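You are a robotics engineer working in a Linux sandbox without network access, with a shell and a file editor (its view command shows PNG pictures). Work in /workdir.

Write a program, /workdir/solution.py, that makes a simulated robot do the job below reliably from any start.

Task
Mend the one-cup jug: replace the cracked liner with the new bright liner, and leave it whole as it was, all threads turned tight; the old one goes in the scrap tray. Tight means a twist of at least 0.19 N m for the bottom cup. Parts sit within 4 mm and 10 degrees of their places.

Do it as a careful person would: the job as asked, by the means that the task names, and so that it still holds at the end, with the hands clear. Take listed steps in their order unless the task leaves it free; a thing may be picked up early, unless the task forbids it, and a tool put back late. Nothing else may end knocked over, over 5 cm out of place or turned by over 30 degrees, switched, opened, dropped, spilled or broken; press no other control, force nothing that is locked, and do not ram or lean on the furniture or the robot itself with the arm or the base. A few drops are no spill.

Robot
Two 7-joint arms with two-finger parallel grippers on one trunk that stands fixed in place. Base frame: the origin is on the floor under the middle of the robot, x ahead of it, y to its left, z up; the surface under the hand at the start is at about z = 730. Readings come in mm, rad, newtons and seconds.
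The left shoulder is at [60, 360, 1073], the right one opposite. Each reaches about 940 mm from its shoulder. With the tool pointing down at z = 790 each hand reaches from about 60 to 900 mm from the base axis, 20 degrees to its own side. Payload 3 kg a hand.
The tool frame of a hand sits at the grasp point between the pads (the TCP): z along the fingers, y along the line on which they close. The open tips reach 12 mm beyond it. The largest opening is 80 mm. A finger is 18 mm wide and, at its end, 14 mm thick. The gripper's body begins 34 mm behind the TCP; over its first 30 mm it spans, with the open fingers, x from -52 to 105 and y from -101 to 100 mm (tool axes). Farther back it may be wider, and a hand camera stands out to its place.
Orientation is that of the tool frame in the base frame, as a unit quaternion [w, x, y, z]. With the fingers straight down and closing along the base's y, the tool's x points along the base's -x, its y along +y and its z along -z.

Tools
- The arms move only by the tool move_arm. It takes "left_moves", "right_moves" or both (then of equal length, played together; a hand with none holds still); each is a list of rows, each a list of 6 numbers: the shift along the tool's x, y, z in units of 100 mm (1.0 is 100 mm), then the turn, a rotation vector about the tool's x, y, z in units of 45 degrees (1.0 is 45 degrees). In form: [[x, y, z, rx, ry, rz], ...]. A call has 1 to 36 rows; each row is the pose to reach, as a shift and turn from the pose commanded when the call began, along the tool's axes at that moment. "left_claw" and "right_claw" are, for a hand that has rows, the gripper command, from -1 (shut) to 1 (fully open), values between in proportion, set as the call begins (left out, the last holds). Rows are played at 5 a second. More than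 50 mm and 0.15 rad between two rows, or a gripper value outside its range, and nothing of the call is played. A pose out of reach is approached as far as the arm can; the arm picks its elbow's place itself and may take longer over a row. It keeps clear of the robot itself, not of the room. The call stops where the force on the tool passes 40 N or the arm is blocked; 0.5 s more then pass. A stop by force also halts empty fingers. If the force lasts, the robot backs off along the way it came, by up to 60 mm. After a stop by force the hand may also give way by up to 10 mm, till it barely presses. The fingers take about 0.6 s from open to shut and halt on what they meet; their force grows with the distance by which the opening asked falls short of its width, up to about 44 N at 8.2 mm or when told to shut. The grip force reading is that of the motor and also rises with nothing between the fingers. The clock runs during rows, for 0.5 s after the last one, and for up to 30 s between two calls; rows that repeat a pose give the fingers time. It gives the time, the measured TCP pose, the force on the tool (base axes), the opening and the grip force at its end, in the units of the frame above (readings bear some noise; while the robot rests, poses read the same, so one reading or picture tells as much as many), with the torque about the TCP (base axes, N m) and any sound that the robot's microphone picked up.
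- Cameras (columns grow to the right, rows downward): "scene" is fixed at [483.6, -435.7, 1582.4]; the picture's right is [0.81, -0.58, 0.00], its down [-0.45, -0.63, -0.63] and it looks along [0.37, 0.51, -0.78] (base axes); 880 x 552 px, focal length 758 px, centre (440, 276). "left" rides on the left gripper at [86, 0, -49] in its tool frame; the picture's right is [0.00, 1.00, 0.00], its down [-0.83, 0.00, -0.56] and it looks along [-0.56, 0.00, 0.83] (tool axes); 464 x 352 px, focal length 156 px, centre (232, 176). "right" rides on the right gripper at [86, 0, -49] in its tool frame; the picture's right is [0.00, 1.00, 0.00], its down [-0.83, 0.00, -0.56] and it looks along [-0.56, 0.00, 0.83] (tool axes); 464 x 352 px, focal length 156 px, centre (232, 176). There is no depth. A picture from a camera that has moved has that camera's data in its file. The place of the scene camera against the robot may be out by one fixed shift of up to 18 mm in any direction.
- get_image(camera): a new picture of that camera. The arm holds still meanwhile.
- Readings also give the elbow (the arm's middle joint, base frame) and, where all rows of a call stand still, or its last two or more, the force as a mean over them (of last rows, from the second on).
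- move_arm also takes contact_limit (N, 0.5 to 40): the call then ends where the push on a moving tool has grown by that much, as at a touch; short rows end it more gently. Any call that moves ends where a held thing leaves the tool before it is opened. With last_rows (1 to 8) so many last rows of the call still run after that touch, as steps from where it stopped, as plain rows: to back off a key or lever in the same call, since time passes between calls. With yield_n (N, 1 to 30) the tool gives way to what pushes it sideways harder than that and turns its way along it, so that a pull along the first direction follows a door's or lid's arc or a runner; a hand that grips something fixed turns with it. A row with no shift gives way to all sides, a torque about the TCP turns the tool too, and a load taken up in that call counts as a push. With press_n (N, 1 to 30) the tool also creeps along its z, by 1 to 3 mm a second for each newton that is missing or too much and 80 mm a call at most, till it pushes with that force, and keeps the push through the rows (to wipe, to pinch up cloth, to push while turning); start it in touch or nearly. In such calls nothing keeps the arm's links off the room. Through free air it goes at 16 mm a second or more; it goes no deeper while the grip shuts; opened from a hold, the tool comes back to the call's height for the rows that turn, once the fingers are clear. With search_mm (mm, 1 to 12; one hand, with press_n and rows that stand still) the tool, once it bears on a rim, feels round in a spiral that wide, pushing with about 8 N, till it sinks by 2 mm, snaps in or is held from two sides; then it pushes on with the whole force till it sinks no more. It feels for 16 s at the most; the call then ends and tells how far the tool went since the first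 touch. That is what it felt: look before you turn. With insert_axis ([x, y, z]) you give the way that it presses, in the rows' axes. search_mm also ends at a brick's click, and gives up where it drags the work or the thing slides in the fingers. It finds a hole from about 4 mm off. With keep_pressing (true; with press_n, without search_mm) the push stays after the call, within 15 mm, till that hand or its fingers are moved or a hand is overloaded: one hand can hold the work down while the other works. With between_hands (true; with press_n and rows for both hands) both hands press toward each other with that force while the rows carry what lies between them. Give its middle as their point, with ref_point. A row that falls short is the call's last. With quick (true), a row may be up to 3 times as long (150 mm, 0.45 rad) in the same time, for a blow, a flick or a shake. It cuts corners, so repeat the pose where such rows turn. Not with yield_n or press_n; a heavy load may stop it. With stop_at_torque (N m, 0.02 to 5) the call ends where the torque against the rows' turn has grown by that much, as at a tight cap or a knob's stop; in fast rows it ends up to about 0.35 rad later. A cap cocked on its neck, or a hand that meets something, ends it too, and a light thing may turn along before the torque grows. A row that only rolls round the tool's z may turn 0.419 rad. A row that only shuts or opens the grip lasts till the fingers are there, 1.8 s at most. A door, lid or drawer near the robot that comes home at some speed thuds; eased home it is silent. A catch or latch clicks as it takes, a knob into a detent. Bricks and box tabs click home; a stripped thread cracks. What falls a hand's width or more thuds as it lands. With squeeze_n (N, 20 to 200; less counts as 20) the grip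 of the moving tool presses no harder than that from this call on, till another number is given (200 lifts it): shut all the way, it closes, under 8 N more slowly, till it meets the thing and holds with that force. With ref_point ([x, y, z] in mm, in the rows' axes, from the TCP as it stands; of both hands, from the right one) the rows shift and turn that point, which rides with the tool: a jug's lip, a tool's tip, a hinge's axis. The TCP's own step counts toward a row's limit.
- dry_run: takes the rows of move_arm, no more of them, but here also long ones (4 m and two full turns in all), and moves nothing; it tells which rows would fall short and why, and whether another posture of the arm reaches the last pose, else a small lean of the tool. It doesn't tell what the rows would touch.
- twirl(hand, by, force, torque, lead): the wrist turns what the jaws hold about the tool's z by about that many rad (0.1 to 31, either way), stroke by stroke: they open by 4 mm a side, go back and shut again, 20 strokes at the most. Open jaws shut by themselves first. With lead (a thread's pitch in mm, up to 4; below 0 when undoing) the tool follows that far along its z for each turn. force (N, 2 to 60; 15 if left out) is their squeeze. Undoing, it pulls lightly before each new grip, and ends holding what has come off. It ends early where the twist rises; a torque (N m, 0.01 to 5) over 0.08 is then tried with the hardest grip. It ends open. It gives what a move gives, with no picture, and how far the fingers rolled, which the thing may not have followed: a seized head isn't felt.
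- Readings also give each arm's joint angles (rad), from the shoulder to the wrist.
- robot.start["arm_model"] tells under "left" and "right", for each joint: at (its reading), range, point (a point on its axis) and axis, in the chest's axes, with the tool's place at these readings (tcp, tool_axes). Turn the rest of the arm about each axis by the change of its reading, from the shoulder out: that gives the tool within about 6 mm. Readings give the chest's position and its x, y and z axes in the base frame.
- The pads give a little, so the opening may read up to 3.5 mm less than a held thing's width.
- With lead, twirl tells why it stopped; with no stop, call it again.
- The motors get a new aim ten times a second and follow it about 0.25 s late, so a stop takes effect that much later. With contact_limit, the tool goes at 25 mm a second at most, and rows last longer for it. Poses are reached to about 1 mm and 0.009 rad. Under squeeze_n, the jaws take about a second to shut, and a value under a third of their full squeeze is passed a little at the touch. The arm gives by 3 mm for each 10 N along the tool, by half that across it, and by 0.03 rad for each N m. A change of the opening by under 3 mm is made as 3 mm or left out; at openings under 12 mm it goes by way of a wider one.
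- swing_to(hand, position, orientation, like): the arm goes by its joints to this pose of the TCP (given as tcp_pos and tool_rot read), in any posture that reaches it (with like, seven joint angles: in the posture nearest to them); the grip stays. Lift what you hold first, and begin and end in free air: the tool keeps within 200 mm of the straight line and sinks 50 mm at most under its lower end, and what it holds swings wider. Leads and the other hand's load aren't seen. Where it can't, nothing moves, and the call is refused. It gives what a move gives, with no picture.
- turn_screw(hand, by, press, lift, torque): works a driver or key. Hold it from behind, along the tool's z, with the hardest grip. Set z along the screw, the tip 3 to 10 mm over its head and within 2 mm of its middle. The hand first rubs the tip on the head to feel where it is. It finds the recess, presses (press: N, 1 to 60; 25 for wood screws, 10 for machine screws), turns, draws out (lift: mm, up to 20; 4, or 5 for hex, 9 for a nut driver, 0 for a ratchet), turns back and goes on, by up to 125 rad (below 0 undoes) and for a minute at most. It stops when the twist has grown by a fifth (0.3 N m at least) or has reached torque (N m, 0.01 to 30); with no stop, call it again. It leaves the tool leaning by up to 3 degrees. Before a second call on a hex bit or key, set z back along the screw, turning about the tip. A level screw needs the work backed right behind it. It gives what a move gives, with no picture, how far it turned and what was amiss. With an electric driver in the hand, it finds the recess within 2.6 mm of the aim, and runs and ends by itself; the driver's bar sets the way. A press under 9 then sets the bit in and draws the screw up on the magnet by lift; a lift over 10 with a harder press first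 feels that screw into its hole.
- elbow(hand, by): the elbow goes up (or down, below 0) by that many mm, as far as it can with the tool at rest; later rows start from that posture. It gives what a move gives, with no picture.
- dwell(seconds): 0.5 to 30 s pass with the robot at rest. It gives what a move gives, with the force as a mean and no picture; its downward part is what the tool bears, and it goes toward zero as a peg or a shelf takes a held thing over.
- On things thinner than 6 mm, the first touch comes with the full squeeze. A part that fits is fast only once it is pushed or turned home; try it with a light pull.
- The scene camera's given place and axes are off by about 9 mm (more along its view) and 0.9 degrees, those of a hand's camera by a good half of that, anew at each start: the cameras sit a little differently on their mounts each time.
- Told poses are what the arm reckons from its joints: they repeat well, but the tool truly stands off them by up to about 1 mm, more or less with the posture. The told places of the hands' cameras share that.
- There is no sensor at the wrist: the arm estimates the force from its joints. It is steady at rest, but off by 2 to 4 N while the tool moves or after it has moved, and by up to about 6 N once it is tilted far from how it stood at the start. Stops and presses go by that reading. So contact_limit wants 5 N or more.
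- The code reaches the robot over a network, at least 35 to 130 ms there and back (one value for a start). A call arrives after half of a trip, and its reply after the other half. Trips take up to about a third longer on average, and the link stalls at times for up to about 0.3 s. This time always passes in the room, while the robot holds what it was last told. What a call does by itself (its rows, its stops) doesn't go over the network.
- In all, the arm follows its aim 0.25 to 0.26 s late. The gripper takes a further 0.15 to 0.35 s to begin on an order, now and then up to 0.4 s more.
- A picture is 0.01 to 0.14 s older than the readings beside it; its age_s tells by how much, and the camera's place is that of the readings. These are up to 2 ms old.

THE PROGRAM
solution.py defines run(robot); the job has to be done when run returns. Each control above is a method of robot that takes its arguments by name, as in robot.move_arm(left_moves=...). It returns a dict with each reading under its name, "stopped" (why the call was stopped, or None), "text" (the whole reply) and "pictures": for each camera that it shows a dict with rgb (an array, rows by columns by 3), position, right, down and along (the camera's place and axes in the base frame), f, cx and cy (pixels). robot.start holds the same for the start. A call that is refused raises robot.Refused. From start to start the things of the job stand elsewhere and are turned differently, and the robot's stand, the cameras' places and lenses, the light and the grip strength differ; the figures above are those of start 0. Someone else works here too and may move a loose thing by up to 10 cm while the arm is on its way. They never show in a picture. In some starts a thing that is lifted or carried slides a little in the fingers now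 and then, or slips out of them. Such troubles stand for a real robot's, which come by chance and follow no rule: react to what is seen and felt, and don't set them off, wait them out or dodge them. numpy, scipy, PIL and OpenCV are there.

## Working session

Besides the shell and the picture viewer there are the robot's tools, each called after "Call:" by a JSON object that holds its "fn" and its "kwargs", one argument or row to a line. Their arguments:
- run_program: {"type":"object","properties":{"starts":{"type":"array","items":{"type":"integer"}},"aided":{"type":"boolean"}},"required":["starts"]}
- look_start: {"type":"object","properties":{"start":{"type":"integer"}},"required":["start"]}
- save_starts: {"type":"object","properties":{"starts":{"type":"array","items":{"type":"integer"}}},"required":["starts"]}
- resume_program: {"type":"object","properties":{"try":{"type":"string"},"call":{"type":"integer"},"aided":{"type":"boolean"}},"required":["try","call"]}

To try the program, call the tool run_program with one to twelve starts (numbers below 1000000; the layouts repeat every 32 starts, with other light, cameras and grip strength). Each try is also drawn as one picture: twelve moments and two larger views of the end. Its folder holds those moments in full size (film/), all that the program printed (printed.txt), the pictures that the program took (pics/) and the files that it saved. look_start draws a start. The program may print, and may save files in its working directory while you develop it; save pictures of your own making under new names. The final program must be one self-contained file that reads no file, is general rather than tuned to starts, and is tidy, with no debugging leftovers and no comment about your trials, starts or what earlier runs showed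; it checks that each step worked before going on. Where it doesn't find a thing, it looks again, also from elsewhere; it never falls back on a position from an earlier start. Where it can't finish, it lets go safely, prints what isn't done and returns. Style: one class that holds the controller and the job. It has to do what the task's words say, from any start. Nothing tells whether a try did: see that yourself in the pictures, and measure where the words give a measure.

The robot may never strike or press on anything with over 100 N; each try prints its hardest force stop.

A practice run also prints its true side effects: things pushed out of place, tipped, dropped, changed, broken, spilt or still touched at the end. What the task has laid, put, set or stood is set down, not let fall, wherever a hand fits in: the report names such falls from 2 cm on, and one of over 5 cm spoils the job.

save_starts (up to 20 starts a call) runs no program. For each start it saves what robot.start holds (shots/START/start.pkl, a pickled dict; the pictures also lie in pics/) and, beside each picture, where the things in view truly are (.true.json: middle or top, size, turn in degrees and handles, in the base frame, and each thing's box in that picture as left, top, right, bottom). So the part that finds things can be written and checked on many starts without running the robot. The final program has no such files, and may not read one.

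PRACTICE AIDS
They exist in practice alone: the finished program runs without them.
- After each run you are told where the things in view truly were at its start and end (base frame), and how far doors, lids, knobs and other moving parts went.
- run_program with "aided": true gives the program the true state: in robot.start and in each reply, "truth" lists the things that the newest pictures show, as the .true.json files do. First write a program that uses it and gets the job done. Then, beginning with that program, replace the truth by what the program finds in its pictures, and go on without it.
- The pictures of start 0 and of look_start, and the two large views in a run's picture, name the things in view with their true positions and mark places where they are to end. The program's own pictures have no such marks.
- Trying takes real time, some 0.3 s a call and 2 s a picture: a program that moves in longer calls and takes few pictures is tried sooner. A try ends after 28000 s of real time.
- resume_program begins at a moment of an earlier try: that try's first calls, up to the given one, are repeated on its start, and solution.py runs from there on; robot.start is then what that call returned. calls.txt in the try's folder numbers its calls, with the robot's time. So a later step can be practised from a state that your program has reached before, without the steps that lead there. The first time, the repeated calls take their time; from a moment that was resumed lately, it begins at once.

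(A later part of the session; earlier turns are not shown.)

View /tmp/m0.png

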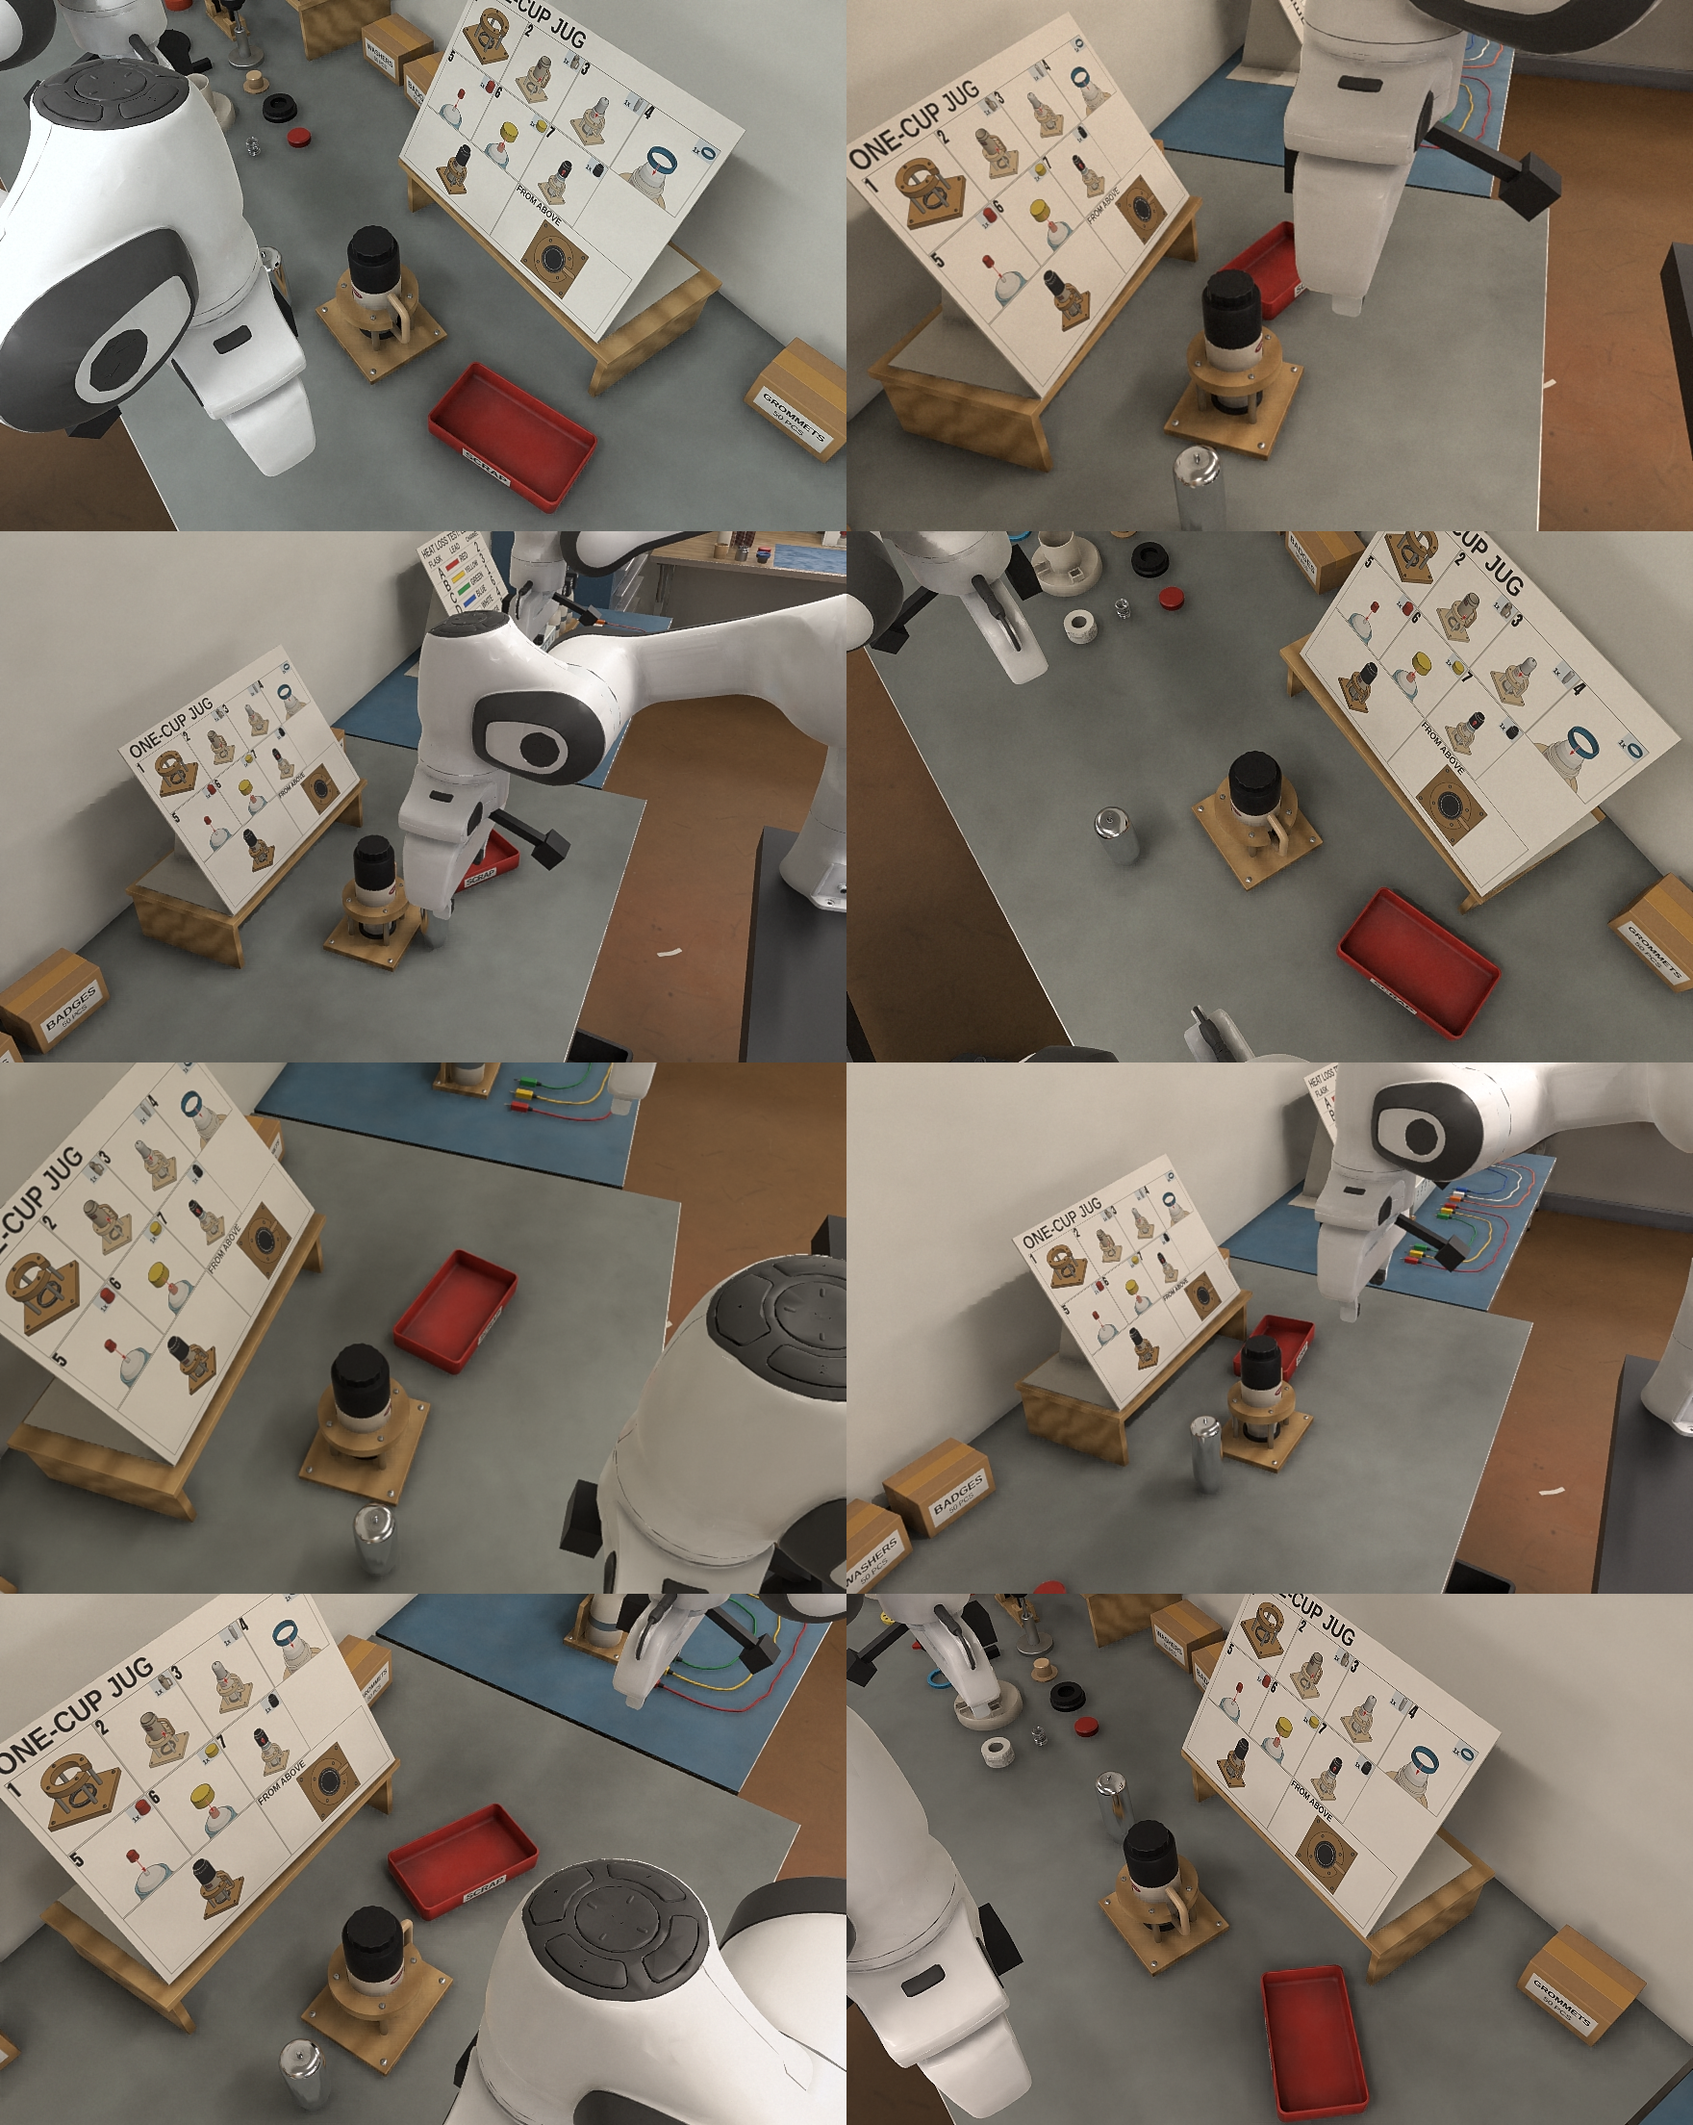

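View /tmp/m1.png

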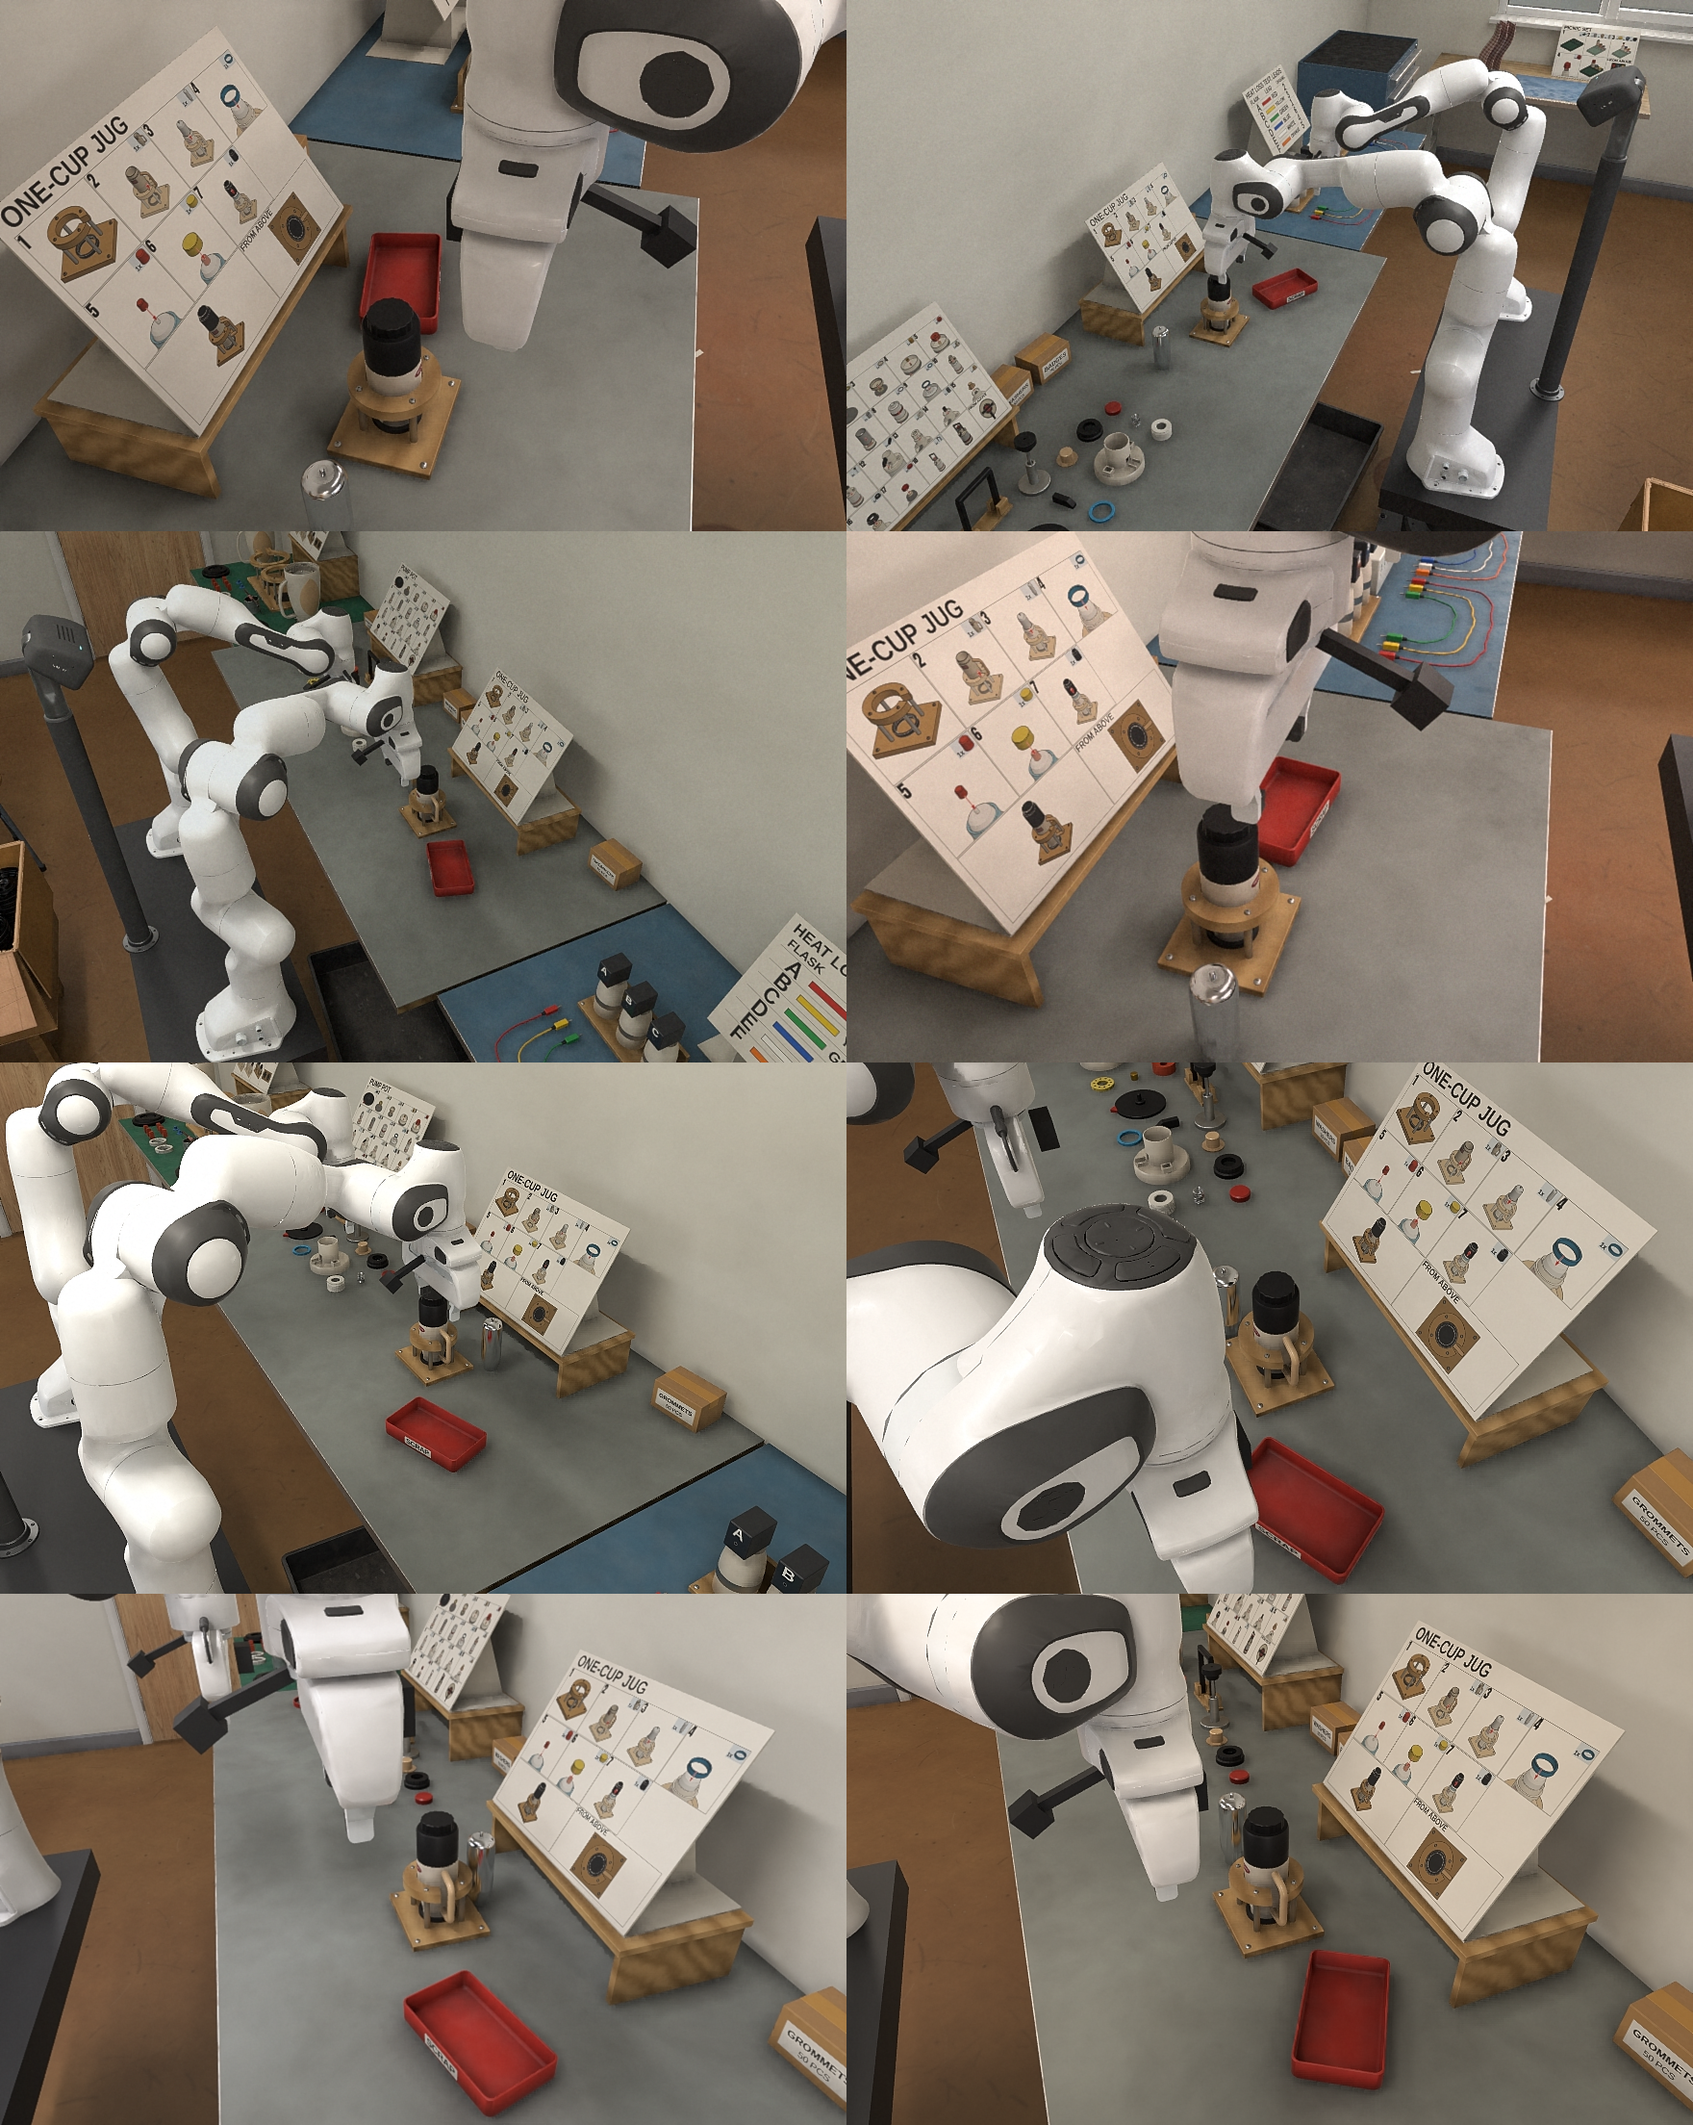

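```bash
cd /workdir; cat > /tmp/t.py <<'E'
import json,pickle,glob
for s in range(16):
    th={}
    for c in ['scene','left','right']:
        for t in json.load(open(f'shots/{s}/pics/000_{c}.true.json'))['things']:
            th[t['name']]=t
    d=pickle.load(open(f'shots/{s}/start.pkl','rb'))
    print(s,{k:(v.get('centre',v.get('top')),v['yaw']) for k,v in th.items() if k!='scrap tray'}, th['bottom cup']['size'],th['bottom cup']['foot_top_z'],th['bright liner']['size'])
    print('   ',d['left_tcp_pos'],d['left_tool_rot'],d['right_tcp_pos'],d['chest position'],[ (c,p['f'],p['rgb'].shape) for c,p in d['pictures'].items()])
E
python3 /tmp/t.py; python3 -c "
from PIL import Image
W=Image.new('RGB',(464*4,352*4))
for i in range(8):
    W.paste(Image.open(f'shots/{i}/pics/000_left.png'),(464*((2*i)%4),352*(i//2)))
    W.paste(Image.open(f'shots/{i}/pics/000_right.png'),(464*((2*i+1)%4),352*(i//2)))
W.save(f'/tmp/m0.png')
"
```

```text
0 {'one-cup jug': ([758.0, 59.0, 802.0], -90.0), 'bright liner': ([651.0, 187.0, 799.0], -21.0), 'bottom cup': ([758.0, 80.0, 885.0], -90.0), 'scrap': ([793.0, -166.0, 734.0], -73.0)} [66.0, 66.0, 68.0] [850.0, 919.0] [47.0, 47.0, 138.0]
    [590.8, 237.8, 1089.1] [-0.001, 0.0, 1.0, 0.0] [510.4, -130.9, 1109.5] [-0.0, -0.1, 1073.2] [('scene', 758.3, (552, 880, 3)), ('right', 156.5, (352, 464, 3)), ('left', 156.5, (352, 464, 3))]
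1 {'one-cup jug': ([708.0, 10.0, 802.0], -90.0), 'bright liner': ([672.0, 218.0, 799.0], -151.0), 'bottom cup': ([708.0, 30.0, 885.0], -90.0), 'scrap': ([738.0, -228.0, 734.0], -108.0)} [66.0, 66.0, 68.0] [850.0, 919.0] [47.0, 47.0, 138.0]
    [535.8, 204.4, 1116.2] [0.001, -0.001, 1.0, 0.0] [556.8, -258.6, 1059.7] [-0.0, -0.1, 1073.0] [('scene', 735.8, (552, 880, 3)), ('right', 156.5, (352, 464, 3)), ('left', 156.5, (352, 464, 3))]
2 {'one-cup jug': ([758.0, 60.0, 802.0], -90.0), 'bright liner': ([659.0, 64.0, 799.0], -125.0), 'bottom cup': ([758.0, 80.0, 885.0], -90.0), 'scrap': ([683.0, -136.0, 734.0], -125.0)} [66.0, 66.0, 68.0] [850.0, 919.0] [47.0, 47.0, 138.0]
    [523.8, 323.3, 1116.8] [0.0, 0.0, 1.0, 0.0] [620.4, -265.6, 1138.8] [-0.0, 0.1, 1073.1] [('scene', 758.3, (552, 880, 3)), ('right', 156.5, (352, 464, 3)), ('left', 156.5, (352, 464, 3))]
3 {'one-cup jug': ([758.0, 60.0, 802.0], -90.0), 'bright liner': ([582.0, 145.0, 799.0], 23.0), 'bottom cup': ([758.0, 80.0, 885.0], -90.0), 'scrap': ([826.0, -202.0, 734.0], -71.0), 'pump bellows': ([708.0, 525.0, 744.0], -90.0)} [66.0, 66.0, 68.0] [850.0, 919.0] [47.0, 47.0, 138.0]
    [579.6, 278.5, 1096.5] [-0.001, 0.0, 1.0, 0.0] [551.4, -265.9, 1061.3] [-0.0, 0.1, 1073.1] [('scene', 758.3, (552, 880, 3)), ('right', 156.5, (352, 464, 3)), ('left', 156.5, (352, 464, 3))]
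4 {'one-cup jug': ([758.0, 110.0, 802.0], -90.0), 'bright liner': ([692.0, 276.0, 799.0], -22.0), 'bottom cup': ([758.0, 130.0, 885.0], -90.0), 'scrap': ([701.0, -105.0, 734.0], -104.0)} [66.0, 66.0, 68.0] [850.0, 919.0] [47.0, 47.0, 138.0]
    [478.8, 341.8, 1086.0] [-0.001, -0.001, 1.0, 0.0] [552.4, -152.3, 1141.3] [0.0, -0.0, 1073.1] [('scene', 741.5, (552, 880, 3)), ('right', 156.5, (352, 464, 3)), ('left', 156.5, (352, 464, 3))]
5 {'one-cup jug': ([708.0, 10.0, 802.0], -90.0), 'bright liner': ([728.0, 177.0, 799.0], -113.0), 'bottom cup': ([708.0, 30.0, 885.0], -90.0), 'scrap': ([793.0, -203.0, 734.0], -84.0)} [66.0, 66.0, 68.0] [850.0, 919.0] [47.0, 47.0, 138.0]
    [494.7, 189.0, 1140.6] [0.0, 0.0, 1.0, 0.0] [609.0, -263.9, 1057.1] [-0.1, -0.1, 1073.0] [('scene', 758.3, (552, 880, 3)), ('right', 156.5, (352, 464, 3)), ('left', 156.5, (352, 464, 3))]
6 {'one-cup jug': ([758.0, 160.0, 802.0], -90.0), 'bright liner': ([751.0, 320.0, 799.0], 67.0), 'bottom cup': ([758.0, 180.0, 885.0], -90.0), 'scrap': ([780.0, -55.0, 734.0], -115.0)} [66.0, 66.0, 68.0] [850.0, 919.0] [47.0, 47.0, 138.0]
    [517.2, 315.1, 1059.2] [-0.001, 0.0, 1.0, 0.0] [637.5, -197.5, 1054.4] [0.1, -0.2, 1073.1] [('scene', 755.9, (552, 880, 3)), ('right', 156.5, (352, 464, 3)), ('left', 156.5, (352, 464, 3))]
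7 {'one-cup jug': ([758.0, 10.0, 802.0], -90.0), 'bright liner': ([788.0, 198.0, 799.0], -34.0), 'bottom cup': ([758.0, 30.0, 885.0], -90.0), 'scrap': ([804.0, -252.0, 734.0], -120.0), 'pump bellows': ([708.0, 475.0, 744.0], -90.0), 'pump spring': ([783.0, 470.0, 743.0], -90.0), 'leaflet': ([1009.0, -8.0, 973.0], -90.0)} [66.0, 66.0, 68.0] [850.0, 919.0] [47.0, 47.0, 138.0]
    [653.7, 233.7, 1073.5] [0.0, 0.0, 1.0, 0.0] [491.5, -202.3, 1133.1] [-0.1, 0.1, 1073.0] [('scene', 758.3, (552, 880, 3)), ('right', 156.5, (352, 464, 3)), ('left', 156.5, (352, 464, 3))]
8 {'one-cup jug': ([708.0, 60.0, 802.0], -90.0), 'bright liner': ([722.0, 255.0, 799.0], -106.0), 'bottom cup': ([708.0, 80.0, 885.0], -90.0), 'scrap': ([774.0, -150.0, 734.0], -76.0)} [66.0, 66.0, 68.0] [850.0, 919.0] [47.0, 47.0, 138.0]
    [551.4, 217.1, 1120.1] [0.0, 0.0, 1.0, 0.0] [592.7, -173.7, 1126.0] [-0.2, -0.1, 1073.0] [('scene', 758.3, (552, 880, 3)), ('right', 156.5, (352, 464, 3)), ('left', 156.5, (352, 464, 3))]
9 {'one-cup jug': ([758.0, 60.0, 802.0], -90.0), 'bright liner': ([829.0, 299.0, 799.0], -83.0), 'bottom cup': ([758.0, 80.0, 885.0], -90.0), 'scrap': ([647.0, -170.0, 734.0], -121.0)} [66.0, 66.0, 68.0] [850.0, 919.0] [47.0, 47.0, 138.0]
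    [592.1, 348.9, 1144.0] [0.0, -0.001, 1.0, 0.0] [570.6, -259.3, 1089.7] [0.2, -0.0, 1073.0] [('scene', 758.3, (552, 880, 3)), ('right', 156.5, (352, 464, 3)), ('left', 156.5, (352, 464, 3))]
10 {'one-cup jug': ([708.0, 110.0, 802.0], -90.0), 'bright liner': ([725.0, 274.0, 799.0], -92.0), 'bottom cup': ([708.0, 130.0, 885.0], -90.0), 'scrap': ([664.0, -108.0, 734.0], -108.0), 'pump bellows': ([658.0, 575.0, 744.0], -90.0)} [66.0, 66.0, 68.0] [850.0, 919.0] [47.0, 47.0, 138.0]
    [531.0, 334.4, 1081.5] [0.0, -0.001, 1.0, 0.0] [515.2, -98.4, 1129.4] [-0.0, -0.1, 1073.0] [('scene', 758.3, (552, 880, 3)), ('right', 156.5, (352, 464, 3)), ('left', 156.5, (352, 464, 3))]
11 {'one-cup jug': ([708.0, 110.0, 802.0], -90.0), 'bright liner': ([665.0, 284.0, 799.0], -60.0), 'bottom cup': ([708.0, 130.0, 885.0], -90.0), 'scrap': ([715.0, -97.0, 734.0], -96.0)} [66.0, 66.0, 68.0] [850.0, 919.0] [47.0, 47.0, 138.0]
    [608.5, 280.9, 1119.8] [0.0, 0.0, 1.0, 0.0] [611.1, -229.8, 1102.6] [0.0, -0.0, 1073.0] [('scene', 731.1, (552, 880, 3)), ('right', 156.5, (352, 464, 3)), ('left', 156.5, (352, 464, 3))]
12 {'one-cup jug': ([758.0, 60.0, 802.0], -90.0), 'bright liner': ([861.0, -8.0, 799.0], 165.0), 'bottom cup': ([758.0, 80.0, 885.0], -90.0), 'scrap': ([620.0, -156.0, 734.0], -72.0), 'pump bellows': ([708.0, 525.0, 744.0], -90.0), 'pump spring': ([783.0, 520.0, 743.0], -90.0)} [66.0, 66.0, 68.0] [850.0, 919.0] [47.0, 47.0, 138.0]
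    [624.0, 262.7, 1063.3] [0.0, 0.0, 1.0, 0.0] [603.4, -195.9, 1090.6] [-0.1, 0.2, 1072.9] [('scene', 758.3, (552, 880, 3)), ('right', 156.5, (352, 464, 3)), ('left', 156.5, (352, 464, 3))]
13 {'one-cup jug': ([808.0, 110.0, 802.0], -90.0), 'bright liner': ([769.0, 236.0, 799.0], 156.0), 'bottom cup': ([808.0, 130.0, 885.0], -90.0), 'scrap': ([742.0, -104.0, 734.0], -59.0)} [66.0, 66.0, 68.0] [850.0, 919.0] [47.0, 47.0, 138.0]
    [540.8, 279.7, 1066.0] [0.001, 0.001, 1.0, 0.001] [591.3, -188.6, 1057.9] [0.1, -0.1, 1073.0] [('scene', 664.0, (552, 880, 3)), ('right', 156.5, (352, 464, 3)), ('left', 156.5, (352, 464, 3))]
14 {'one-cup jug': ([758.0, 59.0, 802.0], -90.0), 'bright liner': ([841.0, 102.0, 799.0], -19.0), 'bottom cup': ([758.0, 80.0, 885.0], -90.0), 'scrap': ([720.0, -194.0, 734.0], -74.0)} [66.0, 66.0, 68.0] [850.0, 919.0] [47.0, 47.0, 138.0]
    [476.5, 214.3, 1084.1] [0.0, 0.0, 1.0, 0.0] [571.5, -265.3, 1149.7] [0.1, -0.1, 1073.1] [('scene', 615.5, (552, 880, 3)), ('right', 156.5, (352, 464, 3)), ('left', 156.5, (352, 464, 3))]
15 {'one-cup jug': ([708.0, 110.0, 802.0], -90.0), 'bright liner': ([710.0, 287.0, 799.0], 34.0), 'bottom cup': ([708.0, 130.0, 885.0], -90.0), 'scrap': ([724.0, -101.0, 734.0], -122.0)} [66.0, 66.0, 68.0] [850.0, 919.0] [47.0, 47.0, 138.0]
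    [547.6, 261.1, 1149.7] [0.001, -0.001, 1.0, 0.0] [508.1, -94.1, 1060.6] [0.0, -0.0, 1072.9] [('scene', 669.4, (552, 880, 3)), ('right', 156.5, (352, 464, 3)), ('left', 156.5, (352, 464, 3))]
```

View /tmp/m0.png

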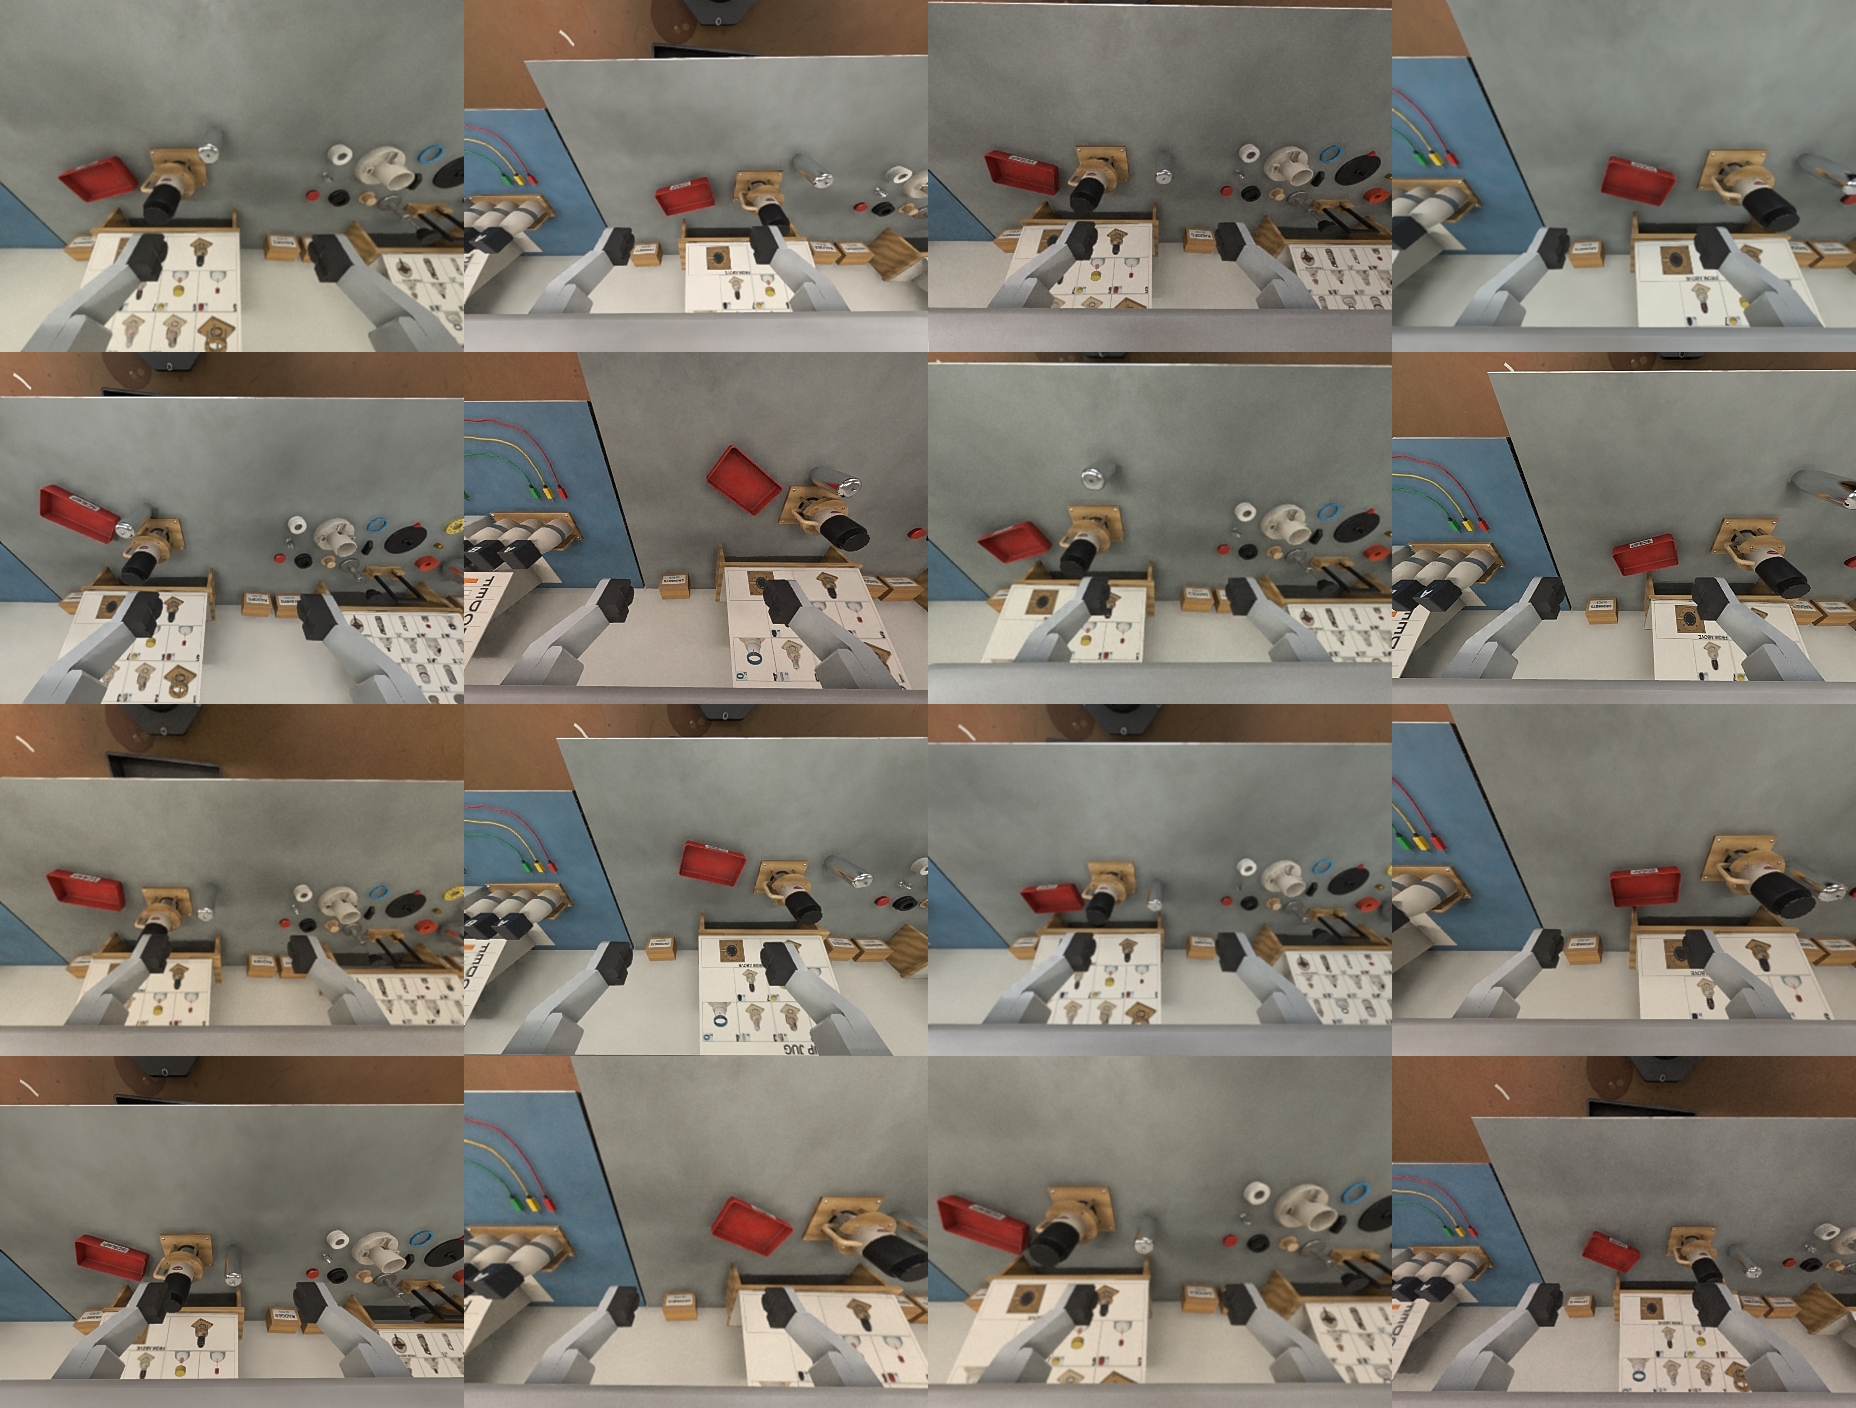

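Call:
{"fn": "save_starts", "kwargs": {
  "starts": [16,17,18,19,20,21,22,23,24,25,26,27,28,29,30,31]
}}

```text
shots/16: start.pkl, pics/000_scene.true.json, pics/000_right.true.json, pics/000_left.true.json
shots/17: start.pkl, pics/000_scene.true.json, pics/000_right.true.json, pics/000_left.true.json
shots/18: start.pkl, pics/000_scene.true.json, pics/000_right.true.json, pics/000_left.true.json
shots/19: start.pkl, pics/000_scene.true.json, pics/000_right.true.json, pics/000_left.true.json
shots/20: start.pkl, pics/000_scene.true.json, pics/000_right.true.json, pics/000_left.true.json
shots/21: start.pkl, pics/000_scene.true.json, pics/000_right.true.json, pics/000_left.true.json
shots/22: start.pkl, pics/000_scene.true.json, pics/000_right.true.json, pics/000_left.true.json
shots/23: start.pkl, pics/000_scene.true.json, pics/000_right.true.json, pics/000_left.true.json
shots/24: start.pkl, pics/000_scene.true.json, pics/000_right.true.json, pics/000_left.true.json
shots/25: start.pkl, pics/000_scene.true.json, pics/000_right.true.json, pics/000_left.true.json
shots/26: start.pkl, pics/000_scene.true.json, pics/000_right.true.json, pics/000_left.true.json
shots/27: start.pkl, pics/000_scene.true.json, pics/000_right.true.json, pics/000_left.true.json
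shots/28: start.pkl, pics/000_scene.true.json, pics/000_right.true.json, pics/000_left.true.json
shots/29: start.pkl, pics/000_scene.true.json, pics/000_right.true.json, pics/000_left.true.json
shots/30: start.pkl, pics/000_scene.true.json, pics/000_right.true.json, pics/000_left.true.json
shots/31: start.pkl, pics/000_scene.true.json, pics/000_right.true.json, pics/000_left.true.json
```

```bash
cd /workdir; cat > /tmp/t.py <<'E'
import json,pickle,glob,numpy as np
from scipy.spatial.transform import Rotation as Ro
np.set_printoptions(precision=2,suppress=True,linewidth=200)
for s in range(32):
    th={}
    for c in ['scene','left','right']:
        for t in json.load(open(f'shots/{s}/pics/000_{c}.true.json'))['things']:
            th[t['name']]=t
    d=pickle.load(open(f'shots/{s}/start.pkl','rb'))
    cup=np.array(th['bottom cup']['centre'][:2]);ln=np.array(th['bright liner']['centre'][:2]);tr=np.array(th['scrap']['top'][:2])
    L=np.array([60,360]);R=np.array([60,-360]);n=np.linalg.norm
    out=[]
    for h in ['left','right']:
        q=d[h+'_tool_rot'];Rm=Ro.from_quat(q[1:]+q[:1]).as_matrix();p=d['pictures'][h]
        out+= [np.round(Rm.T@(p['position']-d[h+'_tcp_pos'])),Rm.T@p['along']]
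    print(s,cup,int(n(cup-L)),'liner',ln-cup,int(n(ln-L)),int(n(ln-R)),'tray',tr-cup,th['scrap']['yaw'],int(n(tr-L)),int(n(tr-R)),*out)
E
python3 /tmp/t.py
```

```text
0 [758.  80.] 752 liner [-107.  107.] 615 805 tray [  35. -246.] -73.0 902 758 [ 86.  -0. -48.] [-0.56  0.    0.83] [ 86.  -1. -48.] [-0.56  0.    0.83]
1 [708.  30.] 727 liner [-36. 188.] 628 841 tray [  30. -258.] -108.0 897 690 [ 86.   0. -48.] [-0.56  0.    0.83] [ 85.  -0. -49.] [-0.56  0.    0.83]
2 [758.  80.] 752 liner [-99. -16.] 668 733 tray [ -75. -216.] -125.0 796 662 [ 86.   0. -49.] [-0.56 -0.    0.83] [ 85.   1. -48.] [-0.56  0.    0.83]
3 [758.  80.] 752 liner [-176.   65.] 564 726 tray [  68. -282.] -71.0 950 782 [ 86.  -0. -48.] [-0.56  0.    0.83] [ 87.   0. -49.] [-0.56  0.    0.83]
4 [758. 130.] 734 liner [-66. 146.] 637 896 tray [ -57. -235.] -104.0 791 689 [ 86.   0. -48.] [-0.56 -0.    0.83] [ 86.   0. -49.] [-0.56 -0.    0.83]
5 [708.  30.] 727 liner [ 20. 147.] 692 857 tray [  85. -233.] -84.0 924 749 [ 86.  -0. -48.] [-0.56 -0.    0.83] [ 87.  -0. -48.] [-0.56 -0.    0.83]
6 [758. 180.] 720 liner [ -7. 140.] 692 969 tray [  22. -235.] -115.0 831 781 [ 86.   0. -49.] [-0.56  0.    0.83] [ 87.   0. -48.] [-0.56  0.    0.83]
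7 [758.  30.] 772 liner [ 30. 168.] 745 917 tray [  46. -282.] -120.0 963 751 [ 86.   0. -49.] [-0.56  0.    0.83] [ 86.   1. -48.] [-0.56 -0.    0.83]
8 [708.  80.] 705 liner [ 14. 175.] 670 903 tray [  66. -230.] -76.0 877 744 [ 86.   0. -48.] [-0.56  0.    0.83] [ 85.   1. -48.] [-0.56  0.    0.83]
9 [758.  80.] 752 liner [ 71. 219.] 771 1012 tray [-111. -250.] -121.0 790 616 [ 86.  -0. -49.] [-0.56 -0.    0.83] [ 86.  -1. -49.] [-0.56 -0.    0.83]
10 [708. 130.] 687 liner [ 17. 144.] 670 918 tray [ -44. -238.] -108.0 764 654 [ 86.   0. -48.] [-0.56 -0.    0.83] [ 86.   1. -49.] [-0.56  0.    0.83]
11 [708. 130.] 687 liner [-43. 154.] 609 883 tray [   7. -227.] -96.0 798 705 [ 86.   0. -48.] [-0.56 -0.    0.83] [ 85.  -0. -49.] [-0.56 -0.    0.83]
12 [758.  80.] 752 liner [103. -88.] 881 874 tray [-138. -236.] -72.0 761 596 [ 86.   0. -48.] [-0.56  0.    0.83] [ 86.   0. -49.] [-0.56 -0.    0.83]
13 [808. 130.] 782 liner [-39. 106.] 719 926 tray [ -66. -234.] -59.0 824 728 [ 86.   0. -48.] [-0.56 -0.    0.83] [ 87.   1. -49.] [-0.56 -0.    0.83]
14 [758.  80.] 752 liner [83. 22.] 822 907 tray [ -38. -274.] -74.0 861 680 [ 86.  -0. -48.] [-0.56  0.    0.83] [ 87.   0. -49.] [-0.56  0.    0.83]
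15 [708. 130.] 687 liner [  2. 157.] 654 917 tray [  16. -231.] -122.0 808 712 [ 86.   0. -49.] [-0.56  0.    0.83] [ 85.   0. -49.] [-0.56  0.    0.83]
16 [808. 130.] 782 liner [ 98. 112.] 854 1038 tray [ -35. -197.] -87.0 831 770 [ 86.   1. -48.] [-0.56  0.    0.83] [ 84.   1. -46.] [-0.56  0.    0.83]
17 [808. 130.] 782 liner [ -5. 156.] 746 984 tray [-133. -244.] -101.0 776 662 [ 86.   0. -48.] [-0.56 -0.    0.83] [ 86.  -0. -48.] [-0.56 -0.    0.83]
18 [758.  30.] 772 liner [-75. 249.] 628 892 tray [ -22. -231.] -64.0 878 694 [ 86.   1. -48.] [-0.56 -0.    0.83] [ 86.   1. -49.] [-0.56  0.    0.83]
19 [708.  30.] 727 liner [83.  3.] 800 829 tray [-123. -263.] -95.0 792 540 [ 86.   0. -49.] [-0.56  0.    0.83] [ 87.   0. -49.] [-0.56  0.    0.83]
20 [758. 180.] 720 liner [-12. 205.] 686 1012 tray [ -37. -200.] -100.0 762 743 [ 86.   0. -48.] [-0.56 -0.    0.83] [ 85.  -0. -48.] [-0.56 -0.    0.83]
21 [708.  30.] 727 liner [ 40. 225.] 695 922 tray [-111. -215.] -92.0 765 564 [ 86.   0. -48.] [-0.56 -0.    0.83] [ 85.   0. -49.] [-0.56 -0.    0.83]
22 [708. 130.] 687 liner [ 35. 281.] 684 1030 tray [ -17. -219.] -122.0 774 686 [ 86.  -0. -48.] [-0.56 -0.    0.83] [ 86.  -1. -49.] [-0.56 -0.    0.83]
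23 [708.  30.] 727 liner [ 24. 141.] 698 856 tray [ -46. -196.] -95.0 799 632 [ 86.   0. -48.] [-0.56 -0.    0.83] [ 84.   0. -48.] [-0.56 -0.    0.83]
24 [708. -20.] 751 liner [ 62. 188.] 735 884 tray [ -97. -262.] -70.0 846 556 [ 86.  -0. -48.] [-0.56 -0.    0.83] [ 86.  -1. -49.] [-0.56 -0.    0.83]
25 [708.  30.] 727 liner [104.  17.] 814 855 tray [-146. -134.] -76.0 683 563 [ 86.  -0. -48.] [-0.56  0.    0.83] [ 86.  -1. -49.] [-0.56  0.    0.83]
26 [708.  30.] 727 liner [ 70. 130.] 745 886 tray [ -38. -205.] -79.0 811 637 [ 86.   0. -48.] [-0.56  0.    0.83] [ 85.  -0. -49.] [-0.56 -0.    0.83]
27 [708. 130.] 687 liner [-51. 112.] 608 847 tray [ -39. -205.] -129.0 748 672 [ 86.  -0. -48.] [-0.56  0.    0.83] [ 86.  -0. -48.] [-0.56  0.    0.83]
28 [758.  80.] 752 liner [ 97. 166.] 803 999 tray [  58. -269.] -105.0 934 775 [ 86.  -0. -48.] [-0.56 -0.    0.83] [ 86.  -1. -49.] [-0.56 -0.    0.83]
29 [758.  80.] 752 liner [ 84. 141.] 794 974 tray [ -23. -228.] -94.0 844 707 [ 86.   0. -48.] [-0.56  0.    0.83] [ 86.  -0. -49.] [-0.56  0.    0.83]
30 [708. 130.] 687 liner [ 58. 152.] 710 954 tray [  77. -267.] -64.0 878 758 [ 86.  -0. -48.] [-0.56  0.    0.83] [ 87.  -1. -49.] [-0.56  0.    0.83]
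31 [808. 130.] 782 liner [-100.  -57.] 708 779 tray [   6. -243.] -121.0 890 793 [ 86.  -0. -49.] [-0.56  0.    0.83] [ 87.  -1. -49.] [-0.56 -0.    0.83]
```

```bash
mkdir -p /workdir/dev; cd /workdir; cat > dev/base.py <<'E'
import numpy as np, cv2, pickle, os
from scipy.spatial.transform import Rotation as Rot
np.set_printoptions(precision=2,suppress=True,linewidth=200)
DOWN=np.diag([-1.,1.,-1.])
def rz(a): return Rot.from_euler('z',a,degrees=True).as_matrix()
def ry(a): return Rot.from_euler('y',a,degrees=True).as_matrix()
def rx(a): return Rot.from_euler('x',a,degrees=True).as_matrix()
class B:
    def __init__(s,robot):
        s.r=robot; s.s=robot.start; s.truth={}; s.note(robot.start); s.n=0
    def note(s,r):
        if 'left_tcp_pos' in r: s.s=r
        for t in r.get('truth',[]) or []: s.truth[t['name']]=t
        return r
    def pose(s,h):
        q=s.s[h+'_tool_rot']
        return np.array(s.s[h+'_tcp_pos'],float),Rot.from_quat([*q[1:],q[0]]).as_matrix()
    def rows(s,h,p,R,step=40,ang=0.13):
        p0,R0=s.pose(h)
        if p is None: p=p0
        if R is None: R=R0
        d=R0.T@(np.array(p,float)-p0); w=Rot.from_matrix(R0.T@R).as_rotvec()
        n=int(max(1,np.ceil(np.linalg.norm(d)/step),np.ceil(np.linalg.norm(w)/ang)))
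        n=min(n,36)
        return [list(map(float,[*(d*k/n/100),*(w*k/n/(np.pi/4))])) for k in range(1,n+1)]
    def go(s,h,p=None,R=None,step=40,claw=None,hold=0,**kw):
        rows=s.rows(h,p,R,step); rows+=[rows[-1]]*hold
        a={h+'_moves':rows}
        if claw is not None: a[h+'_claw']=claw
        r=s.note(s.r.move_arm(**a,**kw)); s.log(h,'go'); return r
    def grip(s,h,w,n=4,**kw):
        r=s.note(s.r.move_arm(**{h+'_moves':[[0]*6]*n,h+'_claw':max(-1,min(1,w/40-1))},**kw)); s.log(h,'grip'); return r
    def log(s,h,tag):
        r=s.s
        print(tag,h,'t',r['t'],r[h+'_tcp_pos'],r[h+'_tool_rot'],'F',r[h+'_ft_force'],'T',r[h+'_torque'],'w',r[h+'_width'],'g',r[h+'_grip_force'],'stop',r['stopped'],s.extra(r))
    def extra(s,r):
        return [l for l in r['text'].split('\n') if not l.startswith(('left_','right_','chest','t:'))]
    def pic(s,c):
        r=s.note(s.r.get_image(camera=c)); return r['pictures'][c]
    def showtruth(s):
        for t in s.truth.values(): print('   ',{k:v for k,v in t.items() if k!='box'})
E
cat > dev/e1.py <<'E'
def run(robot):
    print(os.getcwd(),os.listdir('.'),os.path.exists('/workdir/dev/base.py'))
    b=B(robot); b.showtruth()
    c=np.array(b.truth['bottom cup']['centre'])
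    b.go('right',[450,-330,1100],DOWN)
    r=b.go('left',[c[0],c[1],1010],DOWN); print(r.keys(), r['text'], r['pictures'].keys())
    r=robot.get_image(camera='left'); print(r.keys(), r['text'])
    b.go('left',[c[0],c[1],945],DOWN); b.pic('left')
    b.go('left',[c[0],c[1],912],DOWN,contact_limit=8); b.pic('left')
    b.grip('left',0,n=7,squeeze_n=30); b.pic('left');b.pic('scene')
    r=b.note(robot.twirl(hand='left',by=-20,force=30,lead=-3)); b.log('left','twirl'); print(r['text'])
    b.pic('left');b.pic('scene'); b.showtruth()
E
cat dev/base.py dev/e1.py > solution.py
```

```text
(no output)
```

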